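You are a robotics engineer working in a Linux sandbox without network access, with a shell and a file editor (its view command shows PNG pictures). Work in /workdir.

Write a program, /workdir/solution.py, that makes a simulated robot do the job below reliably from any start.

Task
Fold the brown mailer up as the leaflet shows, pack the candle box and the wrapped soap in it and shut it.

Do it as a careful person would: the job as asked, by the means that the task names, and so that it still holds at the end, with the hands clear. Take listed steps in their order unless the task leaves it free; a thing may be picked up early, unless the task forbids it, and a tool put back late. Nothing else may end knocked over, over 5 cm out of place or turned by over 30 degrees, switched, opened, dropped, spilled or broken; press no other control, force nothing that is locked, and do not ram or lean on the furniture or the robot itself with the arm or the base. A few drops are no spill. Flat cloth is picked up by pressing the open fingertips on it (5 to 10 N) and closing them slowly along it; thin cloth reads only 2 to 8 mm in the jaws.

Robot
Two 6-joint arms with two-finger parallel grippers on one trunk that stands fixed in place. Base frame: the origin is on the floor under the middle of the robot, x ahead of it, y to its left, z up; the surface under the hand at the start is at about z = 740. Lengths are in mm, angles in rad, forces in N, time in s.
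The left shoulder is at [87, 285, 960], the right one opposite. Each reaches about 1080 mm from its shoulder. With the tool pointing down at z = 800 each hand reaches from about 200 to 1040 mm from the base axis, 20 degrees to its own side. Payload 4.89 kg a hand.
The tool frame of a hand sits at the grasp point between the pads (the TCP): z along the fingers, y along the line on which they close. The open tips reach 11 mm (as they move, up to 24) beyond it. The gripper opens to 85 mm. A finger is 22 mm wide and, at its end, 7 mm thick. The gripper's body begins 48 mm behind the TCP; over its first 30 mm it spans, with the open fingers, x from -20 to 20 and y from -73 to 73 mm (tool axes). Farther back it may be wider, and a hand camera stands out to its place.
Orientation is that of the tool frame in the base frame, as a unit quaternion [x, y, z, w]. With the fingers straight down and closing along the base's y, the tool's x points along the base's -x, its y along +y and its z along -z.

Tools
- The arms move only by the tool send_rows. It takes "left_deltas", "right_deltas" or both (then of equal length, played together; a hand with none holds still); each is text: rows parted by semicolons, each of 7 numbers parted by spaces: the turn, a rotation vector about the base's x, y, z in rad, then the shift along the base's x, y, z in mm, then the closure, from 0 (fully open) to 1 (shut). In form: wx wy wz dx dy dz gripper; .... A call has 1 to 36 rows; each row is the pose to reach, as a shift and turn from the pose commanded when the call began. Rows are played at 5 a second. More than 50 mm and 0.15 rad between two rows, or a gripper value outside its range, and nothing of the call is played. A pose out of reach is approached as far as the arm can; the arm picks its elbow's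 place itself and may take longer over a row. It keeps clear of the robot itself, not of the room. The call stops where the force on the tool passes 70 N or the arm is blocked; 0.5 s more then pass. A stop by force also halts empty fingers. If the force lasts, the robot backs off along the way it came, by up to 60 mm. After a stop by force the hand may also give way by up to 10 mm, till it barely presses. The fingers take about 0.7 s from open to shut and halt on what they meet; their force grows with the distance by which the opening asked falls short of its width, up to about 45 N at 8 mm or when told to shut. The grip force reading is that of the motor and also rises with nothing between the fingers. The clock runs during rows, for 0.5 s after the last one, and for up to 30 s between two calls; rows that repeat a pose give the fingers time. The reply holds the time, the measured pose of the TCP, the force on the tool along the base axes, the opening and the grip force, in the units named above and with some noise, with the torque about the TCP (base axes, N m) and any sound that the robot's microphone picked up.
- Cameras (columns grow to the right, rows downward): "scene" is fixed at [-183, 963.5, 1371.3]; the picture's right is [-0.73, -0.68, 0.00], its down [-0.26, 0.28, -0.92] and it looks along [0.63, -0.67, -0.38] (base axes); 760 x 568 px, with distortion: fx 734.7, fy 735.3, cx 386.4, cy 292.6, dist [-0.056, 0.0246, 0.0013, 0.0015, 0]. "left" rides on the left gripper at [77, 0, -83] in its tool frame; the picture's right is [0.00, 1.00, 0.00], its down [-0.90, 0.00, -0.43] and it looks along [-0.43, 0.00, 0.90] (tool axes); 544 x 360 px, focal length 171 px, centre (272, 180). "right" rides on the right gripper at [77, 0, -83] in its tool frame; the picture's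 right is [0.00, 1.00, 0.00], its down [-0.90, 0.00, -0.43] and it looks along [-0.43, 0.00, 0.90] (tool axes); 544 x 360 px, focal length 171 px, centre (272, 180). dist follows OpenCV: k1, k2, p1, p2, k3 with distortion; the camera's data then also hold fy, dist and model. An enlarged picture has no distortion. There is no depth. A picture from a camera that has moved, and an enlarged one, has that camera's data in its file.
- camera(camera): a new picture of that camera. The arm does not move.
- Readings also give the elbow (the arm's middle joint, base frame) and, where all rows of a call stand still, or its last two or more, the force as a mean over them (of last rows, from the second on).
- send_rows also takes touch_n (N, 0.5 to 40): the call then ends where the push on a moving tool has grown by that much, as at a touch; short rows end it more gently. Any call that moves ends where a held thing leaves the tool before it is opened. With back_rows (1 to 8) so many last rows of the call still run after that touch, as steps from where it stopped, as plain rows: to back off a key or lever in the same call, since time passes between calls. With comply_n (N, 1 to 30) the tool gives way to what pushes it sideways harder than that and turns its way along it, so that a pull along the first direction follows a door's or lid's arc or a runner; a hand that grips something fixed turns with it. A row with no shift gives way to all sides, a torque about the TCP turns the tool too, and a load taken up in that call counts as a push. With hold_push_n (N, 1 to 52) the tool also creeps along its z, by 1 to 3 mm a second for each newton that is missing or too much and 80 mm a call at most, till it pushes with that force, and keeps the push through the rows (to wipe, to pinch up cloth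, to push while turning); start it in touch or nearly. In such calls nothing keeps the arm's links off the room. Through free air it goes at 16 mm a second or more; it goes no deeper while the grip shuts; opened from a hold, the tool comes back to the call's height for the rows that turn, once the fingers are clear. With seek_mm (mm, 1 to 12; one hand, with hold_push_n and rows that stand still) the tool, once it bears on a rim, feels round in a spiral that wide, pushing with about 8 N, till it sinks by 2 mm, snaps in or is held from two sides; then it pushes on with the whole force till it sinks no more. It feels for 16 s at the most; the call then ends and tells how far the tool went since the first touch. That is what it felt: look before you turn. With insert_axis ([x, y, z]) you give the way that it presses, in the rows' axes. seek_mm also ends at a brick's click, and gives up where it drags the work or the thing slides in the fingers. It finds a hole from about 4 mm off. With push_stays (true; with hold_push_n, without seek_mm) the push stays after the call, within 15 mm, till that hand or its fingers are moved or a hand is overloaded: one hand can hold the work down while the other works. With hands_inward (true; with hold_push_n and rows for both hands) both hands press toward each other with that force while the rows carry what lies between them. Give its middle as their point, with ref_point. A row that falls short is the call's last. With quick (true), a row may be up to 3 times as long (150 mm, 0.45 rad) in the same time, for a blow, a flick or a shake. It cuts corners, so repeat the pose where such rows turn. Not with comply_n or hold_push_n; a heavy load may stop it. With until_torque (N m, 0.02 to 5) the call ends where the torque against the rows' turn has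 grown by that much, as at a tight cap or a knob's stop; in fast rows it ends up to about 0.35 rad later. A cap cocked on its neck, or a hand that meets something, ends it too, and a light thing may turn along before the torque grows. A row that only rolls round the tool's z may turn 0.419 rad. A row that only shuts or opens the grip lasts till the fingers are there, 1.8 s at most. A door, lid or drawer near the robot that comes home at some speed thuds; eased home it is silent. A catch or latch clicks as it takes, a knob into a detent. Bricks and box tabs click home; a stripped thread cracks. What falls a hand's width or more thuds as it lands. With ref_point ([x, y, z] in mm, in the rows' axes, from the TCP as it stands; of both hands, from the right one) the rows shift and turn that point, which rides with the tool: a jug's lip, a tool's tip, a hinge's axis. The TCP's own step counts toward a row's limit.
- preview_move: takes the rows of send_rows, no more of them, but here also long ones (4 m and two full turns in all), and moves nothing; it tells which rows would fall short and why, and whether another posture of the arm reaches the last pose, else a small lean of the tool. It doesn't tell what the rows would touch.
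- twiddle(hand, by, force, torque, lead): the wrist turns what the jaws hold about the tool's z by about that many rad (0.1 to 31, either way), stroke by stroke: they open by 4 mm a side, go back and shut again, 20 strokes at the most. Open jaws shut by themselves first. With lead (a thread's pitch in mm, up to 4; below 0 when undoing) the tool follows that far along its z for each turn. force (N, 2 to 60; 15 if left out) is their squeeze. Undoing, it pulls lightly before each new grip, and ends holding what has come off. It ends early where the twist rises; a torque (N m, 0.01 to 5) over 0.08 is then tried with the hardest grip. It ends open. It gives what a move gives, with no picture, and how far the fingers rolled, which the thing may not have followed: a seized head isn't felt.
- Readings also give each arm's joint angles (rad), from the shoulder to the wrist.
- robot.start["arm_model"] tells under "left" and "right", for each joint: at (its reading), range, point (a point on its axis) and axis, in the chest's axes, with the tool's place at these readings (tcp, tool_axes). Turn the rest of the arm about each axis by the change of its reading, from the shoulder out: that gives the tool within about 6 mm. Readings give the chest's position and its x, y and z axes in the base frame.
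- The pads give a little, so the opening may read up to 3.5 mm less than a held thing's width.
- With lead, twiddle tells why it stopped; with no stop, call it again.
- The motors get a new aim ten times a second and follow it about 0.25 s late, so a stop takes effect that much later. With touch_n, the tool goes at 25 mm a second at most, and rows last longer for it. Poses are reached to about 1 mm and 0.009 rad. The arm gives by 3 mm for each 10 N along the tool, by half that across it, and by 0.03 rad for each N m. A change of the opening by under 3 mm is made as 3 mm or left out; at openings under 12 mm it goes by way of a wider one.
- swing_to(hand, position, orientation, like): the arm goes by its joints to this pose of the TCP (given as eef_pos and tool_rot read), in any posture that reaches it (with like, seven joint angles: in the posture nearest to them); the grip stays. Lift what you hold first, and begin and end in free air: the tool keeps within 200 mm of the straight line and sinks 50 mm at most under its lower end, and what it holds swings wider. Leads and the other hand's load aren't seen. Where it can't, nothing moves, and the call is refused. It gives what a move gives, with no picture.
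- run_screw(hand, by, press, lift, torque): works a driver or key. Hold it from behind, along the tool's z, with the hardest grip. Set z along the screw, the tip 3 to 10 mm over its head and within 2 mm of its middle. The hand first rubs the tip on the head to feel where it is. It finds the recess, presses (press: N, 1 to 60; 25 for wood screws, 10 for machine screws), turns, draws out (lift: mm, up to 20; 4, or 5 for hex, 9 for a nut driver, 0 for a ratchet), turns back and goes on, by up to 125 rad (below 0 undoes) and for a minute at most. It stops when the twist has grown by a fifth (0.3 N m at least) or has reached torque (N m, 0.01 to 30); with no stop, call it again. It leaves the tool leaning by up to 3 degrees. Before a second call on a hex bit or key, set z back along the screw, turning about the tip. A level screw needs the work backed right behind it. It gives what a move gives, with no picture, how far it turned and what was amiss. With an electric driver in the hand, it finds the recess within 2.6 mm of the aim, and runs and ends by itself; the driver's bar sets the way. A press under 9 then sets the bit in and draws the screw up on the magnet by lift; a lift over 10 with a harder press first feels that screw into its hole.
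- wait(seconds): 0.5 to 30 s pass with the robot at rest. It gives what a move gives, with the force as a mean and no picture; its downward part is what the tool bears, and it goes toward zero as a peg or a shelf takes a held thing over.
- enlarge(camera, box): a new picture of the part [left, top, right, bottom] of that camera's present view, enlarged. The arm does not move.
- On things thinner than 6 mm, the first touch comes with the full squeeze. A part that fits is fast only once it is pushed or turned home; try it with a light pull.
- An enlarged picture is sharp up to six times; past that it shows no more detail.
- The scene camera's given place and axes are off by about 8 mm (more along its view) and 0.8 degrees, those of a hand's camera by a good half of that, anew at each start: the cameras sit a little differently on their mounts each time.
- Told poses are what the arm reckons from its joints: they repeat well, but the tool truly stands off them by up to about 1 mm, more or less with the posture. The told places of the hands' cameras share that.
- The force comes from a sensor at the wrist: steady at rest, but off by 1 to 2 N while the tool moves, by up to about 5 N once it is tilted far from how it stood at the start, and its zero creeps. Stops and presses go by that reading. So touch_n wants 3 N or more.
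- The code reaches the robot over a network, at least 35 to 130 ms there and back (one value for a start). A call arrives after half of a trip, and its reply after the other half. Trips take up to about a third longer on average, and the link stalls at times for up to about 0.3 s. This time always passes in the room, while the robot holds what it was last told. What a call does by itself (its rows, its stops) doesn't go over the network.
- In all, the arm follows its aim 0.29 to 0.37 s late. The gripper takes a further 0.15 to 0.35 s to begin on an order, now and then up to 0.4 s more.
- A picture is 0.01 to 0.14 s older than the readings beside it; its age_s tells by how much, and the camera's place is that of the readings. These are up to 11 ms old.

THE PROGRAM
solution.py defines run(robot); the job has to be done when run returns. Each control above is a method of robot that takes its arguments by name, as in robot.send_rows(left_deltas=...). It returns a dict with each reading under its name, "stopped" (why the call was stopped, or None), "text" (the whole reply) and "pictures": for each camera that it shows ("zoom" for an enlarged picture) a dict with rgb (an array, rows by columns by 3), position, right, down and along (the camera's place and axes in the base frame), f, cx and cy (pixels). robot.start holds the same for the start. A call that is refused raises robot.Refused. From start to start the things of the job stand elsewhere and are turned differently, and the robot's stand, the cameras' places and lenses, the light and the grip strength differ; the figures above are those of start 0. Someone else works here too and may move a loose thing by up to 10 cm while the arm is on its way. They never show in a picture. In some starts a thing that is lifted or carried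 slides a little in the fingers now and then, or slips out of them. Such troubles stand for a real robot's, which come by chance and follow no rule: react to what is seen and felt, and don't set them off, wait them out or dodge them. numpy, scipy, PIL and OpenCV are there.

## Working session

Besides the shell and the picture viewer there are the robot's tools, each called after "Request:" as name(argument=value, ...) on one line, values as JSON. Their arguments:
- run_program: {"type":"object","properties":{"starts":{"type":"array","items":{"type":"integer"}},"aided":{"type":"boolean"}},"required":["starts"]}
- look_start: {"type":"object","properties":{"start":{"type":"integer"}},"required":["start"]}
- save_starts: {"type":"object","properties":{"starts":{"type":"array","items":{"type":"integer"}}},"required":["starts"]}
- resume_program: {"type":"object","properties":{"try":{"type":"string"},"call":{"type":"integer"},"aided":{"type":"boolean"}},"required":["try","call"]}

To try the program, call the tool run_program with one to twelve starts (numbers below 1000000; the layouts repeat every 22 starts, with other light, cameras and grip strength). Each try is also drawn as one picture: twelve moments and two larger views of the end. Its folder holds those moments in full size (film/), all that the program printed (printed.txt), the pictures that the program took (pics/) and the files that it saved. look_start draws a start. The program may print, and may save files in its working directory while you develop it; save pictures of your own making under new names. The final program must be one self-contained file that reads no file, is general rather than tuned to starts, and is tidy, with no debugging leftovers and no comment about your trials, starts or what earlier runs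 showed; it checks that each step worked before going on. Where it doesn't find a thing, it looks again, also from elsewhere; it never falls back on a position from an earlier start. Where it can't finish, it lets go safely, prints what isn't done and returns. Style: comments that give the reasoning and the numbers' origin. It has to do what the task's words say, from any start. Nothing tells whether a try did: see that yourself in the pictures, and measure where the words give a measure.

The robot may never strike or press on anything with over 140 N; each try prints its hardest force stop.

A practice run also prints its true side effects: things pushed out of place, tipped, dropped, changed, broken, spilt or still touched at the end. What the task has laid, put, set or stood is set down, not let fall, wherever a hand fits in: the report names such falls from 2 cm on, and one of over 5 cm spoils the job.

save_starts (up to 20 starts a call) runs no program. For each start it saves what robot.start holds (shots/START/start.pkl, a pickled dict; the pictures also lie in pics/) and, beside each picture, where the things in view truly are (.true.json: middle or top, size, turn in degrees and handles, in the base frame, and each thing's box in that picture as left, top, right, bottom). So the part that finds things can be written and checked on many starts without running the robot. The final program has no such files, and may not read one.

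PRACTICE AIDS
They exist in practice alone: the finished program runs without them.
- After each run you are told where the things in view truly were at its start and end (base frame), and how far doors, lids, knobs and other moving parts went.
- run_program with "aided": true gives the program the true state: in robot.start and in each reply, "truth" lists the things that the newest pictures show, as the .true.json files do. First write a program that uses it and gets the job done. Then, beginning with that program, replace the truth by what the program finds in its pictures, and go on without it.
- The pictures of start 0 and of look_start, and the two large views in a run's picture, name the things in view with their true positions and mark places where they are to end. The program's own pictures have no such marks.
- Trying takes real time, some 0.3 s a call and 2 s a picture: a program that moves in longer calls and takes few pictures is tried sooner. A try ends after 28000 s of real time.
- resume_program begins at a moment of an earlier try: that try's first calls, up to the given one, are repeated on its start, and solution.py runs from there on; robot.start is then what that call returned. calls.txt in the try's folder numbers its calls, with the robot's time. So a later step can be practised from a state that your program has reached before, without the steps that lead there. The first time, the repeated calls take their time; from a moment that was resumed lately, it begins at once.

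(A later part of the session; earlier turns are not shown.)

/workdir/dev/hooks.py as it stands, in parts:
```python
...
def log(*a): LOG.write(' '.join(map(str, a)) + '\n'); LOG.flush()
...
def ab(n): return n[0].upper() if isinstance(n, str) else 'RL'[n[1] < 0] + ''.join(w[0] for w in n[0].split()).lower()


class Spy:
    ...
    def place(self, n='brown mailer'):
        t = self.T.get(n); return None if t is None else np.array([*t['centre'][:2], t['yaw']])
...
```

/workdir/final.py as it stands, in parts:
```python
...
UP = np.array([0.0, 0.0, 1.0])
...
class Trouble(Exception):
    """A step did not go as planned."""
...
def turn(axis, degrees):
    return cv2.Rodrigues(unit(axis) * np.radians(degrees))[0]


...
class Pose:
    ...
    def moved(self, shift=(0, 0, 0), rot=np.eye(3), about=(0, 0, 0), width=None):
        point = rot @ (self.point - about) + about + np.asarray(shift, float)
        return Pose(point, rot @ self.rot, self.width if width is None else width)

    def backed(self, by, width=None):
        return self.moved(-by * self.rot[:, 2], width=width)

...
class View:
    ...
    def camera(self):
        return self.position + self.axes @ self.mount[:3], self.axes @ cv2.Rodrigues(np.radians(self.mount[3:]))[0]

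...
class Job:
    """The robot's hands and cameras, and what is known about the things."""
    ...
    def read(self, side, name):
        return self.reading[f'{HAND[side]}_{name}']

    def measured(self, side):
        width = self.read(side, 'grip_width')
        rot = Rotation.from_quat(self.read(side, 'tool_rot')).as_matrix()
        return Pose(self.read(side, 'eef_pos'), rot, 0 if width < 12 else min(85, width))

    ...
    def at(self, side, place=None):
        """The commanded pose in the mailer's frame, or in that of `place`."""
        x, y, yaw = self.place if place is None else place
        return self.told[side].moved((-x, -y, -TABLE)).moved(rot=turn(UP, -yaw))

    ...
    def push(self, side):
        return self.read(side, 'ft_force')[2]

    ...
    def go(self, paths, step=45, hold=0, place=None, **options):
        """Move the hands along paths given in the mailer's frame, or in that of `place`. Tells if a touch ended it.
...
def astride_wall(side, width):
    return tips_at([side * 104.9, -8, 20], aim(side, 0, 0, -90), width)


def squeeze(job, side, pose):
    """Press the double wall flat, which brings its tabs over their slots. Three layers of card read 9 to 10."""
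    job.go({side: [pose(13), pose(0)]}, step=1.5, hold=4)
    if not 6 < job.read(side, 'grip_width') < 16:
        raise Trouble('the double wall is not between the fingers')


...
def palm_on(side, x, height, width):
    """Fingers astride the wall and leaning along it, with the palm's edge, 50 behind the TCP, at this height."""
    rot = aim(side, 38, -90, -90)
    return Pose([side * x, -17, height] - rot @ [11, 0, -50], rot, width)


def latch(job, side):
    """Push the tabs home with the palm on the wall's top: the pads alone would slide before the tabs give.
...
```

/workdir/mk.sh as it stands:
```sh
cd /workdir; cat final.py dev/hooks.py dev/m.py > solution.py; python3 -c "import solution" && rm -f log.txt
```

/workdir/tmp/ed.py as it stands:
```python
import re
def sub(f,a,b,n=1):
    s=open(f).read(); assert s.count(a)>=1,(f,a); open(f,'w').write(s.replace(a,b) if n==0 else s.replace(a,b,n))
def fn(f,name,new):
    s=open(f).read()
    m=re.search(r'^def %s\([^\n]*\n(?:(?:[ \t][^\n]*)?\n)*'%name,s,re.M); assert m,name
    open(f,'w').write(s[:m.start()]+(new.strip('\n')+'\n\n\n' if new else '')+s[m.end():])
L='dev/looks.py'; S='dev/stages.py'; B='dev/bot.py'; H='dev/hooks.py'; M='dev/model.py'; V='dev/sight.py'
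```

Request:
resume_program(try="076_start2218", call=180, aided=true)

```text
start 2218: the program ran to its end; ended at 490 s after 15 calls; force stops 0; side effects: farm mailer front is still touched; farm mailer right roll is still touched; farm mailer right inner is still touched; picture: runs/080_start2218/film.png
truly, at the start (base frame, mm): brown mailer middle [754.0, -55.0, 741.0], turned 27.0 degrees; candle box middle [704.0, 380.0, 749.0], turned 57.0 degrees; brown mailer inside top [752.0, -51.0, 743.0], turned 27.0 degrees; wrapped soap middle [782.0, -321.0, 750.0], turned 27.0 degrees; brown mailer tuck flap middle [631.0, 188.0, 741.0], turned to -0.0 degrees (shut 90.0, open 0.0); brown mailer lid middle [671.0, 110.0, 741.0], turned to -0.0 degrees (shut 90.0, open 0.0); brown mailer left lid wing middle [563.0, 56.0, 741.0], turned to 0.0 degrees (shut 90.0, open 0.0); brown mailer right lid wing middle [777.0, 165.0, 741.0], turned to 0.0 degrees (shut 90.0, open 0.0); brown mailer back wall middle [712.0, 28.0, 741.0], turned to -0.0 degrees (shut 90.0, open 0.0); brown mailer left front ear middle [678.0, -196.0, 741.0], turned to -0.0 degrees (shut 90.0, open 0.0); brown mailer left back ear middle [595.0, -33.0, 741.0], turned to 0.0 degrees (shut 90.0, open 0.0); brown mailer right back ear middle [831.0, 87.0, 741.0], turned to 0.0 degrees (shut 90.0, open 0.0); brown mailer front wall middle [796.0, -137.0, 741.0], turned to 0.0 degrees (shut 90.0, open 0.0); brown mailer left wall top middle [598.0, -134.0, 741.0], turned to 0.0 degrees (shut 90.0, open 0.0); brown mailer left inner wall middle [568.0, -150.0, 741.0], turned to 0.0 degrees (shut 90.0, open 0.0); brown mailer left outer wall middle [629.0, -118.0, 741.0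], turned to 0.0 degrees (shut 90.0, open 0.0)
truly, at the end (base frame, mm): brown mailer middle [681.0, 0.0, 741.0], turned -91.0 degrees; candle box middle [660.0, 551.0, 749.0], turned 57.0 degrees; brown mailer inside top [685.0, 0.0, 743.0], turned -91.0 degrees; wrapped soap middle [690.0, -398.0, 750.0], turned 28.0 degrees; brown mailer right outer wall middle [679.0, -109.0, 773.0], turned to 89.8 degrees (shut 90.0, open 0.0); brown mailer right inner wall middle [680.0, -101.0, 776.0], turned to 107.7 degrees (shut 90.0, open 0.0); brown mailer right front ear middle [645.0, -105.0, 772.0], turned to 89.6 degrees (shut 90.0, open 0.0); brown mailer front wall middle [619.0, 1.0, 773.0], turned to 89.1 degrees (shut 90.0, open 0.0); brown mailer left front ear middle [648.0, 110.0, 772.0], turned to 79.4 degrees (shut 90.0, open 0.0); brown mailer right lid wing middle [755.0, -122.0, 865.0], turned to 0.7 degrees (shut 90.0, open 0.0); brown mailer back wall middle [746.0, -1.0, 773.0], turned to 83.2 degrees (shut 90.0, open 0.0); brown mailer left back ear middle [721.0, 108.0, 775.0], turned to 81.1 degrees (shut 90.0, open 0.0); brown mailer left outer wall middle [684.0, 140.0, 742.0], turned to 0.1 degrees (shut 90.0, open 0.0); brown mailer left wall top middle [684.0, 175.0, 742.0], turned to -0.2 degrees (shut 90.0, open 0.0); brown mailer lid middle [758.0, -1.0, 864.0], turned to -0.2 degrees (shut 90.0, open 0.0); brown mailer left lid wing middle [759.0, 119.0, 865.0], turned to 1.0 degrees (shut 90.0, open 0.0)
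truly, parts that move: brown mailer tuck flap turns from 90 (shut) to 0 (open) degrees: -0 at the start, -0 to 1.3 on the way, 1.2 at the end; brown mailer lid turns from 90 (shut) to 0 (open) degrees: -0 at the start, -0.2 to 9.4 on the way, -0.2 at the end; brown mailer left lid wing turns from 90 (shut) to 0 (open) degrees: 0 at the start, 0 to 1.4 on the way, 1 at the end; brown mailer right lid wing turns from 90 (shut) to 0 (open) degrees: 0 at the start, 0 to 0.7 on the way, 0.7 at the end; brown mailer back wall turns from 90 (shut) to 0 (open) degrees: -0 at the start, -0 to 145.1 on the way, 83.2 at the end; brown mailer left front ear turns from 90 (shut) to 0 (open) degrees: -0 at the start, -12.5 to 161.1 on the way, 79.4 at the end; brown mailer left back ear turns from 90 (shut) to 0 (open) degrees: 0 at the start, -17.2 to 161.5 on the way, 81.1 at the end; brown mailer right back ear turns from 90 (shut) to 0 (open) degrees: 0 at the start, -17.2 to 160.2 on the way, 89.8 at the end
```

```bash
cd /workdir && cat runs/080_start2218/log.txt; ls runs/080_start2218/pics | tail -30; grep -n -A32 "STEP 7" runs/079_start2218/log.txt | cut -c1-220; grep -n "latch" runs/079_start2218/log.txt | cut -c1-200
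```

```text
time: 473.0
left_eef_pos: [620.4, 57.2, 800.0]
left_tool_rot: [0.696, 0.684, -0.152, 0.155]
left_ft_force: [1.9, -5.7, 5.0]
left_torque: [0.19, -0.02, -0.29]
left_grip_width: 3.2
left_gripper_force: 52.6
left_joint angles: [0.216, 0.621, 0.0, 1.806, 2.529, 1.145, -1.349]
left_elbow: [300.1, 360.1, 1306.0]
right_eef_pos: [702.7, -105.4, 777.1]
right_tool_rot: [-0.029, 0.941, -0.095, 0.323]
right_ft_force: [-3.0, 9.1, 8.0]
right_torque: [0.17, -0.02, 0.06]
right_grip_width: 24.5
right_gripper_force: 3.7
right_joint angles: [0.398, 0.824, 0.0, 1.791, 3.192, 1.965, 0.216]
right_elbow: [345.0, -293.1, 1249.1]
right joints allow a turn about the tool's z of: [2.793, -3.142]
chest position: [-0.3, 0.1, 960.1]
chest axes: [[1.0, 0.0, 0.0003], [0.0, 1.0, -0.0001], [-0.0003, 0.0001, 1.0]]
{'Rbe': 89.8, 'Ro': 89.8, 'Ri': 107.7, 'Rt': 69.6, 'Rfe': 89.6, 'F': 89.4, 'Lfe': 79.4, 'Rw': 0.7, 'B': 82.9, 'Lbe': 81.1, 'Lo': 0.1, 'Lt': -0.2} [681.   0. -91.]
1 [109.  38.  18.] [[0.13, -0.98, 0.15], [-0.79, -0.01, 0.62], [-0.6, -0.2, -0.77]]
-1 [-46. -61.  38.] [[-0.91, -0.0, 0.42], [0.0, 1.0, 0.01], [-0.42, 0.01, -0.91]]
palm [ 99. -16.  69.]
  run:13 #4 r[109 38 17] F[-5 -6 32] w24 g2 (4) d[0 0 0] Ro=90 Ri=108 Rt=70 Rfe=90 F=89 Lfe=79 B=83 Lbe=81
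{'Rbe': 89.8, 'Ro': 89.8, 'Ri': 107.8, 'Rt': 69.9, 'Rfe': 89.6, 'F': 89.3, 'Lfe': 79.4, 'Rw': 0.7, 'B': 83.1, 'Lbe': 81.1, 'Lo': 0.1, 'Lt': -0.2, 'L': -0.2} [681.   0. -91.] palm [ 99. -16.  58.]
  run:13 #6 r[109 38 16] F[-6 -7 43] w24 g2 (4) d[0 0 0] 
{'Rbe': 89.8, 'Ro': 89.8, 'Ri': 107.8, 'Rt': 70.0, 'Rfe': 89.6, 'F': 89.2, 'Lfe': 79.4, 'Rw': 0.7, 'B': 83.1, 'Lbe': 81.1, 'Lo': 0.1, 'Lt': -0.2, 'L': -0.2} [681.   0. -91.] palm [ 99. -16.  51.]
  run:13 #8 r[108 38 16] F[-5 -7 56] w24 g1 (3) d[0 0 0] 
{'Rbe': 89.8, 'Ro': 89.8, 'Ri': 107.8, 'Rt': 70.1, 'Rfe': 89.6, 'F': 89.1, 'Lfe': 79.4, 'Rw': 0.7, 'B': 83.1, 'Lbe': 81.1, 'Lo': 0.1, 'Lt': -0.2, 'L': -0.2} [681.   0. -91.] palm [ 99. -16.  46.]
  run:13 #10 r[108 38 16] F[-5 -6 60] w24 g1 (3) d[0 0 0] 
{'Rbe': 89.8, 'Ro': 89.8, 'Ri': 107.7, 'Rt': 70.1, 'Rfe': 89.6, 'F': 89.1, 'Lfe': 79.4, 'Rw': 0.7, 'B': 83.2, 'Lbe': 81.1, 'Lo': 0.1, 'Lt': -0.2, 'L': -0.2} [681.   0. -91.] palm [ 99. -16.  43.]
  run:13 #12 r[108 37 16] F[-5 -6 63] w24 g1 (3) d[0 0 0] 
{'Rbe': 89.8, 'Ro': 89.8, 'Ri': 107.7, 'Rt': 70.1, 'Rfe': 89.6, 'F': 89.1, 'Lfe': 79.4, 'Rw': 0.7, 'B': 83.2, 'Lbe': 81.1, 'Lo': 0.1, 'Lt': -0.2, 'L': -0.2} [681.   0. -91.] palm [ 99. -16.  41.]
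  run:13 #14 r[108 37 15] F[-5 -6 65] w24 g1 (3) d[0 0 0] 
{'Rbe': 89.8, 'Ro': 89.8, 'Ri': 107.7, 'Rt': 70.1, 'Rfe': 89.6, 'F': 89.1, 'Lfe': 79.4, 'Rw': 0.7, 'B': 83.2, 'Lbe': 81.1, 'Lo': 0.1, 'Lt': -0.2, 'L': -0.2} [681.   0. -91.] palm [ 99. -16.  41.]
219_scene.json
219_scene.png
220_right.json
220_right.png
221_left.json
221_left.png
223_right.json
223_right.png
225_right.json
225_right.png
227_right.json
227_right.png
229_right.json
229_right.png
231_right.json
231_right.png
233_right.json
233_right.png
147:STEP 7 roll and latch the right wall from call 155 t=345
148-  grip_front:5 #156 l[-45 -66 38] F[2 -0 0] w59 g0 (0) d[0 -1 1] 
149-  grip_front:6 #157 l[-45 -62 40] F[1 -0 2] w3 g53 (1) d[-3 0 1] F=90
150-  grip_front:8 #158 l[-45 -62 40] F[1 -1 7] w3 g53 (0) d[-3 0 1] 
151-  push_ears_i:5 #159 r[165 -0 29] F[0 0 0] w26 g0 (7) d[-3 0 1] 
152-  push_ears_i:6 #160 r[150 -0 110] F[0 0 -0] w26 g0 (7) d[-3 0 1] 
153-  crease_side:8 #161 l[-48 -61 50] F[1 0 0] w3 g52 | r[226 -8 30] F[0 0 2] w85 g0 d[-3 0 1] F=87 Lo=4
154-  crease_side:10 #162 r[196 -8 31] F[1 0 2] w85 g0 (0) d[-3 0 1] 
155-  crease_side:11 #163 l[-45 -61 39] F[-2 -1 9] w3 g54 (2) d[-3 0 1] F=90 Ro=4
156-  crease_side:12 #164 r[152 -8 115] F[1 1 0] w85 g0 (7) d[-3 0 1] Ri=8 Rt=9 Ro=40 Rfe=86
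157-  crease_side:13 #165 r[50 -7 83] F[2 1 7] w76 g3 (7) d[-3 1 1] Ri=11 Rt=47 Ro=90 Rfe=90 Rbe=98
158-  crease_side:14 #166 r[160 -8 104] F[0 1 1] w75 g0 (7) d[-3 0 1] Rt=21 Ro=46 Rfe=86 Rbe=86
159-  press_ears:2 #167 l[-46 -61 41] F[1 0 0] w40 g0 (1) d[-3 0 1] F=76 Rfe=83
160-  press_ears:3 #168 l[-111 -0 70] F[0 0 -1] w81 g0 (1) d[-3 0 1] 
161-  press_ears:4 #169 l[-112 1 50] F[1 -0 7] w22 g0 (2) d[-3 1 1] Rfe=86
162-  raise_side:3 #170 r[94 -8 64] F[3 0 3] w56 g0 (5) d[-3 1 -0] Rt=60 Ri=11 Ro=90 Rfe=90 Rbe=90
163-  roll_side:10 #171 l[-112 0 54] F[0 0 1] w21 g0 (3) d[-4 0 1] 
164-  roll_side:11 #172 r[100 -8 19] F[-1 -0 1] w33 g0 (2) d[3 0 1] Ri=58 Rt=97 Lbe=80 Lfe=81 F=86
165-  roll_side:12 #173 r[98 -8 20] F[1 -0 0] w28 g2 (1) d[2 1 1] 
166-  squeeze:2 #174 r[105 -8 22] F[-0 -1 5] w9 g46 (1) d[1 1 1] Ri=110 Rt=70
167-  let_up:2 #175 l[-112 -0 74] F[0 0 -1] w21 g0 (5) d[1 1 1] 
168-  let_up:3 #176 l[-111 -0 113] F[0 -0 -1] w21 g0 (5) d[1 1 -0] B=85
169-  grip_front:5 #177 l[-46 -66 38] F[0 1 0] w60 g0 (6) d[1 1 -0] 
170-  grip_front:6 #178 l[-45 -61 38] F[1 2 -0] w3 g53 (6) d[1 0 -0] F=89
171-  grip_front:8 #179 l[-45 -61 38] F[1 1 4] w3 g53 (6) d[1 0 -0] 
172-  latch:9 #180 r[105 -8 20] F[0 0 1] w24 g0 (5) d[1 -1 -0] Ri=105 Rt=74 B=83
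173-  latch:10 #181 r[105 37 20] F[1 -1 -0] w24 g0 (5) d[1 -1 -0] 
174-  squeeze:2 #182 r[105 37 19] F[3 -1 -0] w9 g58 (6) d[1 -1 -0] 
175-  latch:12 #183 r[105 37 20] F[1 -1 -1] w24 g0 (6) d[1 -1 -0] Ri=104 Rt=76
176-      >> heard: click, click
177-  latch:13 #184 r[113 36 18] F[-7 -2 8] w25 g5 (6) d[2 0 -0] Ri=99 Rt=82 B=88
178-  latch:16 #185 r[113 36 16] F[-3 -6 28] w24 g2 (5) d[2 0 -0] Ri=86 Rt=94
179-  latch:16 #186 r[113 36 15] F[-1 -5 44] w24 g2 (4) d[2 0 -0] 
147:STEP 7 roll and latch the right wall from call 155 t=345
172:  latch:9 #180 r[105 -8 20] F[0 0 1] w24 g0 (5) d[1 -1 -0] Ri=105 Rt=74 B=83
173:  latch:10 #181 r[105 37 20] F[1 -1 -0] w24 g0 (5) d[1 -1 -0] 
175:  latch:12 #183 r[105 37 20] F[1 -1 -1] w24 g0 (6) d[1 -1 -0] Ri=104 Rt=76
177:  latch:13 #184 r[113 36 18] F[-7 -2 8] w25 g5 (6) d[2 0 -0] Ri=99 Rt=82 B=88
178:  latch:16 #185 r[113 36 16] F[-3 -6 28] w24 g2 (5) d[2 0 -0] Ri=86 Rt=94
179:  latch:16 #186 r[113 36 15] F[-1 -5 44] w24 g2 (4) d[2 0 -0] 
180:  latch:19 #187 r[105 37 21] F[0 -1 -1] w24 g0 (6) d[1 0 -0] 
181:  latch:20 #188 r[105 -13 84] F[1 -0 -1] w40 g0 (5) d[1 -1 -0] 
186:STEP 8 roll and latch the left wall from call 193 t=497
202:  latch:9 #209 l[-105 -8 20] F[1 -0 0] w24 g0 (7) d[-0 1 0] Li=103 Lt=76
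203:  latch:10 #210 l[-105 37 20] F[2 -1 -0] w24 g0 (6) d[-0 1 0] 
205:  latch:12 #212 l[-105 37 19] F[2 -1 -0] w24 g0 (9) d[1 1 0] Li=102
207:  latch:13 #213 l[-111 37 18] F[8 -4 8] w25 g5 (7) d[-0 1 0] Li=99 Lt=82
208:  latch:16 #214 l[-111 37 16] F[7 -6 27] w24 g3 (6) d[-0 1 0] Li=86 Lt=94
209:  latch:16 #215 l[-111 36 15] F[5 -6 45] w24 g2 (5) d[-0 1 0] 
210:  latch:19 #216 l[-105 38 20] F[2 -1 -1] w24 g0 (6) d[-0 1 0] 
211:  latch:20 #217 l[-105 -13 84] F[2 -1 -0] w40 g0 (8) d[1 0 0] 
```

```bash
cd /workdir && for f in runs/05[7-9]*/log.txt runs/06*/log.txt runs/07*/log.txt; do grep -A1 "heard: click" $f | grep -v "heard\|^--" | sed "s|^|$(basename $(dirname $f)) |" | cut -c1-140; done
```

```text
057_start10   latch:6 #172 r[112 36 18] F[-7 1 9] w25 g6 (5) d[0 0 -0] Ri=99 Rt=82 B=88
057_start10   latch:6 #201 l[-112 36 17] F[4 -3 9] w25 g5 (2) d[-0 0 1] Li=99 Lt=82
057_start11   latch:6 #157 r[113 37 17] F[-6 -3 10] w25 g5 (5) d[0 0 0] Ro=90 Ri=99 Rt=82 B=88
057_start11   latch:6 #186 l[-112 37 18] F[4 1 9] w25 g5 (2) d[0 -0 0] Lt=82
057_start2   latch:6 #162 r[112 37 18] F[-6 -1 8] w25 g5 (3) d[1 0 -1] Ri=99 Rt=82 B=88
057_start2   latch:6 #191 l[-112 37 18] F[7 -2 5] w25 g5 (3) d[0 -0 0] 
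057_start5   latch:6 #147 r[112 37 18] F[-8 1 9] w25 g6 (3) d[-1 0 0] Ri=99 Rt=82 B=88
057_start5   latch:6 #176 l[-112 37 18] F[5 1 8] w25 g4 (-0) d[0 1 -0] Li=99 Lt=82
057_start6   latch:9 #158 r[112 37 15] F[-6 -3 24] w24 g3 (2) d[1 0 0] Ri=86 Rt=95 B=88
057_start6   squeeze:1 #184 l[-105 38 20] F[2 -2 2] w9 g42 (3) d[-0 -0 0] Lt=81
057_start8   latch:6 #138 r[113 36 18] F[-4 1 7] w25 g4 (4) d[0 -1 -0] Ri=99 Rt=82 B=88
057_start8   latch:6 #167 l[-112 37 18] F[6 -1 11] w25 g4 (2) d[0 0 1] Li=99 Lt=82
061_start12   latch:6 #164 r[112 37 18] F[-8 -3 8] w25 g5 (3) d[-1 1 0] Ro=90 Ri=99 Rt=81 B=88
061_start12   latch:6 #193 l[-112 37 18] F[5 -1 11] w25 g5 (5) d[-0 1 -0] Li=99 Lt=82
061_start13   latch:6 #147 r[113 37 17] F[-8 0 11] w25 g5 (5) d[0 0 0] Ri=99 Rt=82 B=88
061_start13   latch:6 #176 l[-112 37 17] F[3 -1 12] w25 g5 (3) d[1 -0 1] Li=96 Lt=85
061_start14   latch:6 #164 r[112 37 17] F[-7 -0 6] w25 g5 (5) d[0 1 -0] Ri=99 Rt=82 B=88
061_start14   latch:6 #193 l[-112 36 18] F[6 -5 13] w25 g5 (1) d[1 0 -0] Li=98 Lt=83
061_start15   latch:6 #156 r[113 37 18] F[-8 -3 11] w25 g5 (5) d[0 1 0] Ro=90 Ri=99 Rt=82 B=88
061_start15   latch:6 #185 l[-112 36 18] F[9 -5 10] w25 g5 (6) d[-0 0 0] Li=99 Lt=82
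061_start17   latch:6 #157 r[112 37 18] F[-9 -4 9] w25 g6 (4) d[-0 -1 -1] Ri=99 Rt=82 B=88
061_start17   latch:6 #186 l[-113 36 17] F[6 1 8] w25 g6 (4) d[0 1 0] Lt=82
061_start19   latch:6 #148 r[112 37 18] F[-4 -1 7] w25 g5 (7) d[-1 -0 0] Ri=99 Rt=81 B=88
061_start19   latch:6 #177 l[-114 37 17] F[4 -1 15] w25 g5 (1) d[-0 -0 0] Lt=82
062_start12   latch:6 #158 r[113 37 18] F[-8 -2 9] w25 g5 (6) d[0 -0 0] Ri=99 Rt=82 B=88
062_start12   latch:6 #187 l[-113 37 18] F[6 -3 10] w25 g5 (3) d[0 0 0] Li=99 Lt=82
062_start16   latch:6 #154 r[111 37 17] F[-3 -4 7] w25 g5 (7) d[-1 1 0] Ri=99 Rt=82 B=88
062_start16   squeeze:1 #181 l[-105 38 20] F[4 0 2] w9 g50 (4) d[1 1 0] Lt=81
062_start18   latch:6 #174 r[112 37 17] F[-5 -2 6] w25 g5 (6) d[0 -0 0] Ro=90 Ri=99 Rt=82 B=88
062_start18   latch:6 #203 l[-113 37 17] F[3 -2 10] w25 g4 (2) d[-0 1 0] Li=98 Lt=82
062_start20   latch:6 #164 r[113 36 18] F[-8 -2 6] w25 g6 (4) d[1 -0 -0] Ri=99 Rt=82 B=88
062_start20   latch:6 #193 l[-113 36 18] F[6 -0 10] w25 g5 (5) d[-0 -0 1] Lt=82
062_start21   latch:6 #148 r[113 37 18] F[-4 -1 12] w25 g6 (6) d[0 -1 -0] Ri=99 Rt=82 B=88
062_start21   latch:6 #177 l[-112 36 18] F[4 0 10] w25 g4 (3) d[0 0 0] Lt=82
062_start7   latch:6 #156 r[113 37 18] F[-6 -3 8] w25 g5 (4) d[0 -0 0] Ri=99 Rt=81 B=88
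062_start7   latch:6 #185 l[-113 36 17] F[5 -2 8] w25 g5 (2) d[-0 1 0] Lt=82
064_start2202   latch:13 #154 r[113 37 17] F[-6 -3 7] w25 g5 (6) d[-0 0 -1] Ri=99 Rt=82 B=88
064_start2202   squeeze:2 #181 l[-105 38 20] F[0 1 2] w9 g43 (0) d[-0 -0 -0] Lt=80
064_start2206   latch:13 #164 r[112 37 18] F[-6 -1 8] w25 g5 (4) d[-0 0 0] Ri=99 Rt=82 B=88
064_start2206   latch:13 #193 l[-113 37 17] F[3 0 8] w24 g4 (5) d[-0 0 0] Li=98 Lt=83
064_start2210   latch:13 #164 r[113 36 17] F[-7 -4 9] w25 g5 (6) d[1 -0 0] Ri=99 Rt=81 B=88
064_start2210   squeeze:2 #191 l[-105 38 20] F[0 -0 -1] w9 g43 (0) d[1 0 0] Lt=80
079_start2218   latch:13 #184 r[113 36 18] F[-7 -2 8] w25 g5 (6) d[2 0 -0] Ri=99 Rt=82 B=88
079_start2218   latch:13 #213 l[-111 37 18] F[8 -4 8] w25 g5 (7) d[-0 1 0] Li=99 Lt=82
```

```bash
cd /workdir && cat > dev/m.py <<'EOF'


def run(robot):
    spy = Spy(robot); spy.shown = {}; job = Job(spy)
    o = spy.camera(camera='scene'); 
    job.place = spy.place(); side = 1
    job.told[1] = job.told[1].moved(width=24)
    p0 = job.at(1); palm = p0.point + p0.rot @ [11, 0, -50]
    log('palm', palm)
    p0 = p0.moved((1.5, 0, 64 - palm[2]))
    palm = p0.point + p0.rot @ [11, 0, -50]
    for a in (0, 3, 6, 9):
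        job.go({1: [p0.moved(rot=turn((0, -1, 0), a), about=palm)]}, step=2, hold=2)
        o = spy.camera(camera='right')
        log({ab(k): round(v, 1) for k, v in spy.A.items()}, spy.place())
        if job.clicked: break
    for force in (35, 48, 56, 62, 64, 64):
        with suppress(Trouble):
            job.go({side: [job.at(side).moved(-UP * 0.42 * (force - job.push(side)))]}, step=2, hold=8)
        o = spy.camera(camera='right')
        log({ab(k): round(v, 1) for k, v in spy.A.items()}, spy.place(), 'palm', job.at(1).point + job.at(1).rot @ [11, 0, -50])
        if job.clicked and force > 35:
            break
EOF
sh mk.sh
```

```text
(no output)
```

Request:
resume_program(try="076_start2218", call=180, aided=true)

```text
start 2218: the program ran to its end; ended at 485 s after 13 calls; force stops 0; side effects: farm mailer front is still touched; farm mailer right side is still touched; farm mailer right roll is still touched; farm mailer right inner is still touched; picture: runs/081_start2218/film.png
truly, at the start (base frame, mm): brown mailer middle [754.0, -55.0, 741.0], turned 27.0 degrees; candle box middle [704.0, 380.0, 749.0], turned 57.0 degrees; brown mailer inside top [752.0, -51.0, 743.0], turned 27.0 degrees; wrapped soap middle [782.0, -321.0, 750.0], turned 27.0 degrees; brown mailer tuck flap middle [631.0, 188.0, 741.0], turned to -0.0 degrees (shut 90.0, open 0.0); brown mailer lid middle [671.0, 110.0, 741.0], turned to -0.0 degrees (shut 90.0, open 0.0); brown mailer left lid wing middle [563.0, 56.0, 741.0], turned to 0.0 degrees (shut 90.0, open 0.0); brown mailer right lid wing middle [777.0, 165.0, 741.0], turned to 0.0 degrees (shut 90.0, open 0.0); brown mailer back wall middle [712.0, 28.0, 741.0], turned to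 -0.0 degrees (shut 90.0, open 0.0); brown mailer left front ear middle [678.0, -196.0, 741.0], turned to -0.0 degrees (shut 90.0, open 0.0); brown mailer left back ear middle [595.0, -33.0, 741.0], turned to 0.0 degrees (shut 90.0, open 0.0); brown mailer right back ear middle [831.0, 87.0, 741.0], turned to 0.0 degrees (shut 90.0, open 0.0); brown mailer front wall middle [796.0, -137.0, 741.0], turned to 0.0 degrees (shut 90.0, open 0.0); brown mailer left wall top middle [598.0, -134.0, 741.0], turned to 0.0 degrees (shut 90.0, open 0.0); brown mailer left inner wall middle [568.0, -150.0, 741.0], turned to 0.0 degrees (shut 90.0, open 0.0); brown mailer left outer wall middle [629.0, -118.0, 741.0], turned to 0.0 degrees (shut 90.0, open 0.0)
truly, at the end (base frame, mm): brown mailer middle [681.0, -3.0, 741.0], turned -92.0 degrees; candle box middle [660.0, 551.0, 749.0], turned 57.0 degrees; brown mailer inside top [685.0, -3.0, 743.0], turned -92.0 degrees; wrapped soap middle [690.0, -398.0, 750.0], turned 28.0 degrees; brown mailer right outer wall middle [678.0, -111.0, 773.0], turned to 90.4 degrees (shut 90.0, open 0.0); brown mailer right inner wall middle [678.0, -104.0, 773.0], turned to 87.6 degrees (shut 90.0, open 0.0); brown mailer right wall top middle [678.0, -107.0, 804.0], turned to 92.9 degrees (shut 90.0, open 0.0); brown mailer right front ear middle [644.0, -106.0, 772.0], turned to 89.9 degrees (shut 90.0, open 0.0); brown mailer front wall middle [619.0, -1.0, 773.0], turned to 89.1 degrees (shut 90.0, open 0.0); brown mailer left front ear middle [650.0, 108.0, 772.0], turned to 79.4 degrees (shut 90.0, open 0.0); brown mailer right lid wing middle [748.0, -125.0, 865.0], turned to 0.7 degrees (shut 90.0, open 0.0); brown mailer back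 wall middle [745.0, -4.0, 773.0], turned to 86.1 degrees (shut 90.0, open 0.0); brown mailer left back ear middle [721.0, 106.0, 773.0], turned to 81.1 degrees (shut 90.0, open 0.0); brown mailer left outer wall middle [686.0, 137.0, 742.0], turned to 0.1 degrees (shut 90.0, open 0.0); brown mailer left wall top middle [687.0, 172.0, 742.0], turned to -0.2 degrees (shut 90.0, open 0.0); brown mailer lid middle [751.0, -5.0, 864.0], turned to -0.2 degrees (shut 90.0, open 0.0)
truly, parts that move: brown mailer tuck flap turns from 90 (shut) to 0 (open) degrees: -0 at the start, -0 to -0 on the way, -0 at the end; brown mailer lid turns from 90 (shut) to 0 (open) degrees: -0 at the start, -0.2 to -0 on the way, -0.2 at the end; brown mailer left lid wing turns from 90 (shut) to 0 (open) degrees: 0 at the start, 0 to 1 on the way, 1 at the end; brown mailer right lid wing turns from 90 (shut) to 0 (open) degrees: 0 at the start, 0 to 0.7 on the way, 0.7 at the end; brown mailer back wall turns from 90 (shut) to 0 (open) degrees: -0 at the start, -0 to 86.1 on the way, 86.1 at the end; brown mailer left front ear turns from 90 (shut) to 0 (open) degrees: -0 at the start, -0 to 79.4 on the way, 79.4 at the end; brown mailer left back ear turns from 90 (shut) to 0 (open) degrees: 0 at the start, 0 to 81.1 on the way, 81.1 at the end; brown mailer right back ear turns from 90 (shut) to 0 (open) degrees: 0 at the start, 0 to 0 on the way, 0 at the end
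```

```bash
cd /workdir && cat runs/081_start2218/log.txt
```

```text
palm [ 99. -16.  69.]
  run:10 #2 r[109 38 18] F[-10 -5 19] w24 g3 (5) d[0 0 0] Ro=90 Ri=108 Rt=70 Rfe=90 F=89 Lfe=79 B=83 Lbe=81
{'Ro': 89.8, 'Ri': 107.9, 'Rfe': 89.6, 'F': 89.4, 'Lfe': 79.4, 'Rw': 0.7, 'B': 83.0, 'Lbe': 81.1, 'Lo': 0.1, 'Lt': -0.2, 'L': -0.2, 'Lw': 1.0, 'Rt': 69.7} [681.   0. -91.]
  run:10 #4 r[111 38 18] F[-12 -3 18] w24 g0 (5) d[0 0 0] 
{'Ro': 89.9, 'Ri': 109.2, 'Rfe': 89.6, 'F': 89.4, 'Lfe': 79.4, 'Rw': 0.7, 'B': 83.1, 'Lbe': 81.1, 'Lo': 0.1, 'Lt': -0.2, 'L': -0.2, 'Lw': 1.0, 'Rt': 70.8} [681.   0. -91.]
  run:10 #6 r[112 38 18] F[-13 -3 14] w25 g9 (4) d[1 0 0] Ri=103 Rt=77
{'Ro': 90.1, 'Ri': 102.9, 'Rfe': 89.7, 'F': 89.3, 'Lfe': 79.4, 'Rw': 0.7, 'B': 83.6, 'Lbe': 81.1, 'Lo': 0.1, 'Lt': -0.2, 'L': -0.2, 'Lw': 1.0, 'Rt': 77.4} [681.  -1. -91.]
      >> heard: click, click
  run:10 #8 r[113 38 18] F[-17 -4 15] w26 g12 (4) d[2 0 -1] Ri=101 Rt=80 B=85
{'Ro': 90.3, 'Ri': 100.5, 'Rfe': 89.9, 'F': 89.2, 'Lfe': 79.4, 'Rw': 0.7, 'B': 84.7, 'Lbe': 81.1, 'Lo': 0.1, 'Lt': -0.2, 'L': -0.2, 'Lw': 1.0, 'Rt': 79.8} [681.  -2. -92.]
  run:16 #10 r[113 38 17] F[-16 -5 31] w26 g12 (3) d[2 0 -1] Ri=97 Rt=84
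{'Ro': 90.4, 'Ri': 96.9, 'Rfe': 89.9, 'F': 89.2, 'Lfe': 79.4, 'Rw': 0.7, 'B': 85.9, 'Lbe': 81.1, 'Lo': 0.1, 'Lt': -0.2, 'L': -0.2, 'Lw': 1.0, 'Rt': 83.5} [681.  -2. -92.] palm [100. -16.  56.]
  run:16 #12 r[112 38 16] F[-14 -6 42] w28 g15 (3) d[3 0 -1] Ri=88 Rt=93
{'Ro': 90.4, 'Ri': 87.6, 'Rfe': 89.9, 'F': 89.1, 'Lfe': 79.4, 'Rw': 0.7, 'B': 86.1, 'Lbe': 81.1, 'Lo': 0.1, 'Lt': -0.2, 'L': -0.2, 'Lw': 1.0, 'Rt': 92.9} [681.  -3. -92.] palm [100. -16.  48.]
```

```bash
cd /workdir && for f in runs/057*/log.txt runs/06[124]*/log.txt runs/079*/log.txt; do grep "latch:\(9\|16\) " $f | grep "z\|F\[" | grep -v "r\[105 -8\|l\[-105 -8" | sed -E 's/.*#([0-9]+) ([rl])\[[^]]*\] F\[[-0-9]+ [-0-9]+ ([-0-9]+)\].*d\[[^]]*\]/\2 \3N/' | sed -E 's/ ([RL][io]|B|F|[RL][fb]e)=[-0-9]+//g' | tr '\n' '|' | sed "s|^|$(basename $(dirname $f)) |"; echo; done
```

```text
057_start10 r 26N Rt=94|r 44N |l 30N Lt=94|l 43N |
057_start11 r 25N Rt=94|r 44N |l 28N Lt=94|l 43N |
057_start2 r 30N Rt=94|r 43N |l 29N Lt=94|l 46N |
057_start5 r 27N Rt=94|r 44N |l 27N Lt=94|l 44N |
057_start6 r 24N Rt=95|r 44N |l 27N Lt=94|l 44N |
057_start8 r 27N Rt=94|r 44N |l 28N Lt=94|l 43N |
061_start12 r 27N Rt=94|r 45N |l 27N Lt=94|l 43N |
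061_start13 r 26N Rt=94|r 46N |l 28N Lt=94|l 44N |
061_start14 r 26N Rt=94|r 45N |l 28N Lt=94|l 43N |
061_start15 r 26N Rt=94|r 45N |l 27N Lt=94|l 43N |
061_start17 r 26N Rt=94|r 44N |l 28N Lt=94|l 43N |
061_start19 r 27N Rt=94|r 45N |l 29N Lt=94|l 45N |
062_start12 r 27N Rt=94|r 44N |l 28N Lt=94|l 44N |
062_start16 r 27N Rt=94|r 43N |l 29N Lt=94|l 44N |
062_start18 r 27N Rt=94|r 44N |l 26N Lt=94|l 45N |
062_start20 r 28N Rt=94|r 46N |l 29N Lt=94|l 45N |
062_start21 r 27N Rt=94|r 44N |l 29N Lt=94|l 44N |
062_start7 r 29N Rt=94|r 45N |l 28N Lt=94|l 46N |
064_start2202 r 29N Rt=94|r 44N |l 1N Lt=78|l 28N Lt=94|l 46N |
064_start2206 r 0N Rt=74|r 26N Rt=94|r 45N |l 0N Lt=78|l 27N Lt=94|l 44N |
064_start2210 r 27N Rt=94|r 45N |l -0N Lt=79|l 28N Lt=94|l 44N |
079_start2218 r 28N Rt=94|r 44N |l 27N Lt=94|l 45N |
```

```bash
cd /workdir && python3 - <<'EOF'
exec(open('tmp/ed.py').read())
fn('final.py','latch','''def latch(job, side):
    """Push the tabs home with the palm on the wall's top: the pads alone would slide before the tabs give.

    The hand swings out so that its inner finger keeps the tabs over their slots. 12 degrees just bring it up to the
    wall; more are needed if the mailer yields in the other hand's pinch. The tabs click part way in and are seated
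    by 30 N. The push is set by the arm's give of 0.42 for each N, and stays under the 70 N that would stop the arm.
    """
    def swung(height, angle):
        return palm_on(side, 105, height, 24).moved(rot=turn((0, -side, 0), angle), about=(side * 105, -17, height))

    job.go({side: [astride_wall(side, 24)]}, hold=3)
    job.go({side: [swung(71, 0)]}, step=6)
    squeeze(job, side, partial(palm_on, side, 104.9, 71))
    job.go({side: [swung(71, 0)]}, hold=3)
    for angle in (12, 17, 22):
        job.go({side: [swung(64, a) for a in np.linspace(0, angle, 7)]}, step=2, hold=1)
        for force in (35, 50):
            with suppress(Trouble):  # the jolt of the tabs snapping in may stop the arm; the click tells
                job.go({side: [job.at(side).moved(-UP * 0.42 * (force - job.push(side)))]}, step=2, hold=8)
        if job.clicked:
            break
    job.go({side: [swung(72, 0)]}, step=6)
    job.go({side: [palm_on(side, 105, 72, 40).backed(80)]})
    if not job.clicked:
        raise Trouble('the tabs have not clicked home')
''')
EOF
cat > dev/m.py <<'EOF'


def run(robot):
    spy = Spy(robot); spy.shown = {}; job = Job(spy)
    job.told[1] = job.told[1].moved(width=24)
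    m = job.measured(1); want = astride_wall(1, 24)
    R = m.rot @ want.rot.T; yaw = np.degrees(np.arctan2(R[1, 0], R[0, 0]))
    xy = m.point - turn(UP, yaw) @ want.point
    job.place = np.array([xy[0], xy[1], yaw]); log(job.place, xy)
    o = spy.camera(camera='scene')
    try: latch(job, 1)
    except Trouble as t: log(t)
    o = spy.camera(camera='right')
    log({ab(k): round(v, 1) for k, v in spy.A.items()}, spy.place())
EOF
sh mk.sh; grep -n -A30 "^def latch" final.py | head -34
```

```text
1078:def latch(job, side):
1079-    """Push the tabs home with the palm on the wall's top: the pads alone would slide before the tabs give.
1080-
1081-    The hand swings out so that its inner finger keeps the tabs over their slots. 12 degrees just bring it up to the
1082-    wall; more are needed if the mailer yields in the other hand's pinch. The tabs click part way in and are seated
1083-    by 30 N. The push is set by the arm's give of 0.42 for each N, and stays under the 70 N that would stop the arm.
1084-    """
1085-    def swung(height, angle):
1086-        return palm_on(side, 105, height, 24).moved(rot=turn((0, -side, 0), angle), about=(side * 105, -17, height))
1087-
1088-    job.go({side: [astride_wall(side, 24)]}, hold=3)
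1089-    job.go({side: [swung(71, 0)]}, step=6)
1090-    squeeze(job, side, partial(palm_on, side, 104.9, 71))
1091-    job.go({side: [swung(71, 0)]}, hold=3)
1092-    for angle in (12, 17, 22):
1093-        job.go({side: [swung(64, a) for a in np.linspace(0, angle, 7)]}, step=2, hold=1)
1094-        for force in (35, 50):
1095-            with suppress(Trouble):  # the jolt of the tabs snapping in may stop the arm; the click tells
1096-                job.go({side: [job.at(side).moved(-UP * 0.42 * (force - job.push(side)))]}, step=2, hold=8)
1097-        if job.clicked:
1098-            break
1099-    job.go({side: [swung(72, 0)]}, step=6)
1100-    job.go({side: [palm_on(side, 105, 72, 40).backed(80)]})
1101-    if not job.clicked:
1102-        raise Trouble('the tabs have not clicked home')
1103-
1104-
1105-def fold_side(job, side):
1106-    """Make one double wall, going on from the state in which the strip was last seen."""
1107-    centre(job)
1108-    grip_front(job, -side)
```

Request:
resume_program(try="076_start2218", call=176, aided=true)

```text
start 2218: the program ran to its end; ended at 496 s after 15 calls; force stops 0; side effects: farm mailer front is still touched; picture: runs/082_start2218/film.png
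truly, at the start (base frame, mm): brown mailer middle [754.0, -55.0, 741.0], turned 27.0 degrees; candle box middle [704.0, 380.0, 749.0], turned 57.0 degrees; brown mailer inside top [752.0, -51.0, 743.0], turned 27.0 degrees; wrapped soap middle [782.0, -321.0, 750.0], turned 27.0 degrees; brown mailer tuck flap middle [631.0, 188.0, 741.0], turned to -0.0 degrees (shut 90.0, open 0.0); brown mailer lid middle [671.0, 110.0, 741.0], turned to -0.0 degrees (shut 90.0, open 0.0); brown mailer left lid wing middle [563.0, 56.0, 741.0], turned to 0.0 degrees (shut 90.0, open 0.0); brown mailer right lid wing middle [777.0, 165.0, 741.0], turned to 0.0 degrees (shut 90.0, open 0.0); brown mailer back wall middle [712.0, 28.0, 741.0], turned to -0.0 degrees (shut 90.0, open 0.0); brown mailer left front ear middle [678.0, -196.0, 741.0], turned to -0.0 degrees (shut 90.0, open 0.0); brown mailer left back ear middle [595.0, -33.0, 741.0], turned to 0.0 degrees (shut 90.0, open 0.0); brown mailer right back ear middle [831.0, 87.0, 741.0], turned to 0.0 degrees (shut 90.0, open 0.0); brown mailer front wall middle [796.0, -137.0, 741.0], turned to 0.0 degrees (shut 90.0, open 0.0); brown mailer left wall top middle [598.0, -134.0, 741.0], turned to 0.0 degrees (shut 90.0, open 0.0); brown mailer left inner wall middle [568.0, -150.0, 741.0], turned to 0.0 degrees (shut 90.0, open 0.0); brown mailer left outer wall middle [629.0, -118.0, 741.0], turned to 0.0 degrees (shut 90.0, open 0.0)
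truly, at the end (base frame, mm): brown mailer middle [681.0, -1.0, 742.0], turned -91.0 degrees; candle box middle [660.0, 551.0, 749.0], turned 57.0 degrees; brown mailer inside top [685.0, -1.0, 743.0], turned -91.0 degrees; wrapped soap middle [690.0, -398.0, 750.0], turned 28.0 degrees; brown mailer right wall top middle [679.0, -106.0, 804.0], turned to 93.9 degrees (shut 90.0, open 0.0); brown mailer front wall middle [619.0, 0.0, 773.0], turned to 89.5 degrees (shut 90.0, open 0.0); brown mailer left front ear middle [648.0, 110.0, 772.0], turned to 79.4 degrees (shut 90.0, open 0.0); brown mailer right inner wall middle [680.0, -102.0, 773.0], turned to 85.5 degrees (shut 90.0, open 0.0); brown mailer right outer wall middle [679.0, -109.0, 773.0], turned to 89.6 degrees (shut 90.0, open 0.0); brown mailer right back ear middle [715.0, -106.0, 773.0], turned to 89.5 degrees (shut 90.0, open 0.0); brown mailer right lid wing middle [746.0, -122.0, 865.0], turned to 0.7 degrees (shut 90.0, open 0.0); brown mailer left back ear middle [719.0, 108.0, 773.0], turned to 81.1 degrees (shut 90.0, open 0.0); brown mailer left outer wall middle [683.0, 139.0, 742.0], turned to 0.1 degrees (shut 90.0, open 0.0); brown mailer lid middle [748.0, -2.0, 864.0], turned to -0.2 degrees (shut 90.0, open 0.0); brown mailer back wall middle [744.0, -2.0, 773.0], turned to 87.6 degrees (shut 90.0, open 0.0); brown mailer left wall top middle [684.0, 174.0, 742.0], turned to -0.2 degrees (shut 90.0, open 0.0)
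truly, parts that move: brown mailer tuck flap turns from 90 (shut) to 0 (open) degrees: -0 at the start, -0 to 1.3 on the way, 1.2 at the end; brown mailer lid turns from 90 (shut) to 0 (open) degrees: -0 at the start, -0.2 to 9.4 on the way, -0.2 at the end; brown mailer left lid wing turns from 90 (shut) to 0 (open) degrees: 0 at the start, 0 to 1.4 on the way, 1 at the end; brown mailer right lid wing turns from 90 (shut) to 0 (open) degrees: 0 at the start, 0 to 0.7 on the way, 0.7 at the end; brown mailer back wall turns from 90 (shut) to 0 (open) degrees: -0 at the start, -0 to 145.1 on the way, 87.6 at the end; brown mailer left front ear turns from 90 (shut) to 0 (open) degrees: -0 at the start, -12.5 to 161.1 on the way, 79.4 at the end; brown mailer left back ear turns from 90 (shut) to 0 (open) degrees: 0 at the start, -17.2 to 161.5 on the way, 81.1 at the end; brown mailer right back ear turns from 90 (shut) to 0 (open) degrees: 0 at the start, -17.2 to 160.2 on the way, 89.5 at the end
```

```bash
cd /workdir && cat runs/082_start2218/log.txt
```

```text
[682.   3. -90.] [682.   3. 740.]
  latch:10 #2 r[105 -8 20] F[0 1 0] w24 g0 (8) d[1 -1 0] Ri=109 Ro=90 Rt=69 Rfe=90 Rbe=90 F=90 Lfe=79 Lbe=81 B=83
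  latch:11 #3 r[105 37 20] F[-0 -2 0] w24 g1 (5) d[1 0 0] Ri=101
  squeeze:2 #4 r[105 37 20] F[1 -3 2] w9 g49 (7) d[1 -1 0] Ri=110
  latch:13 #5 r[105 37 20] F[-1 -1 -1] w24 g0 (6) d[1 -1 0] Ri=104 Rt=67
  latch:15 #6 r[112 37 18] F[-9 -2 8] w25 g4 (5) d[3 0 -1] Ri=108 Rt=70
  latch:18 #7 r[112 36 17] F[-8 -3 29] w24 g3 (5) d[3 0 -1] 
  latch:18 #8 r[112 36 16] F[-6 -7 47] w24 g2 (4) d[3 0 -1] 
  latch:15 #9 r[116 36 18] F[-10 -3 6] w25 g6 (5) d[4 -1 -1] Rt=73
      >> heard: click, click
  latch:18 #10 r[115 36 16] F[-8 -7 28] w25 g6 (4) d[4 -1 -1] Ri=89 Rt=92 B=87
  latch:18 #11 r[115 36 15] F[-7 -8 44] w25 g6 (4) d[4 -1 -1] Ri=86 Rt=94
      >> stopped in row 4 (right hand): the held thing left the tool; the commanded pose is now the measured one
  latch:21 #13 r[105 38 20] F[0 -1 -1] w24 g0 (1) d[4 -1 -1] 
  latch:22 #14 r[105 -12 84] F[1 -1 -1] w40 g0 (1) d[4 -1 -1] 
{'Ri': 85.5, 'Ro': 89.6, 'Rt': 93.9, 'Rfe': 89.5, 'Rbe': 89.5, 'F': 89.5, 'Lfe': 79.4, 'Lbe': 81.1, 'Rw': 0.7, 'Lo': 0.1, 'B': 87.6, 'Lt': -0.2, 'L': -0.2} [681.  -1. -91.]
```

```bash
cd /workdir && cp final.py solution.py && cp final.py old/final_083.py && awk 'length>120' final.py | wc -l && python3 -c "import solution"
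```

```text
0
```

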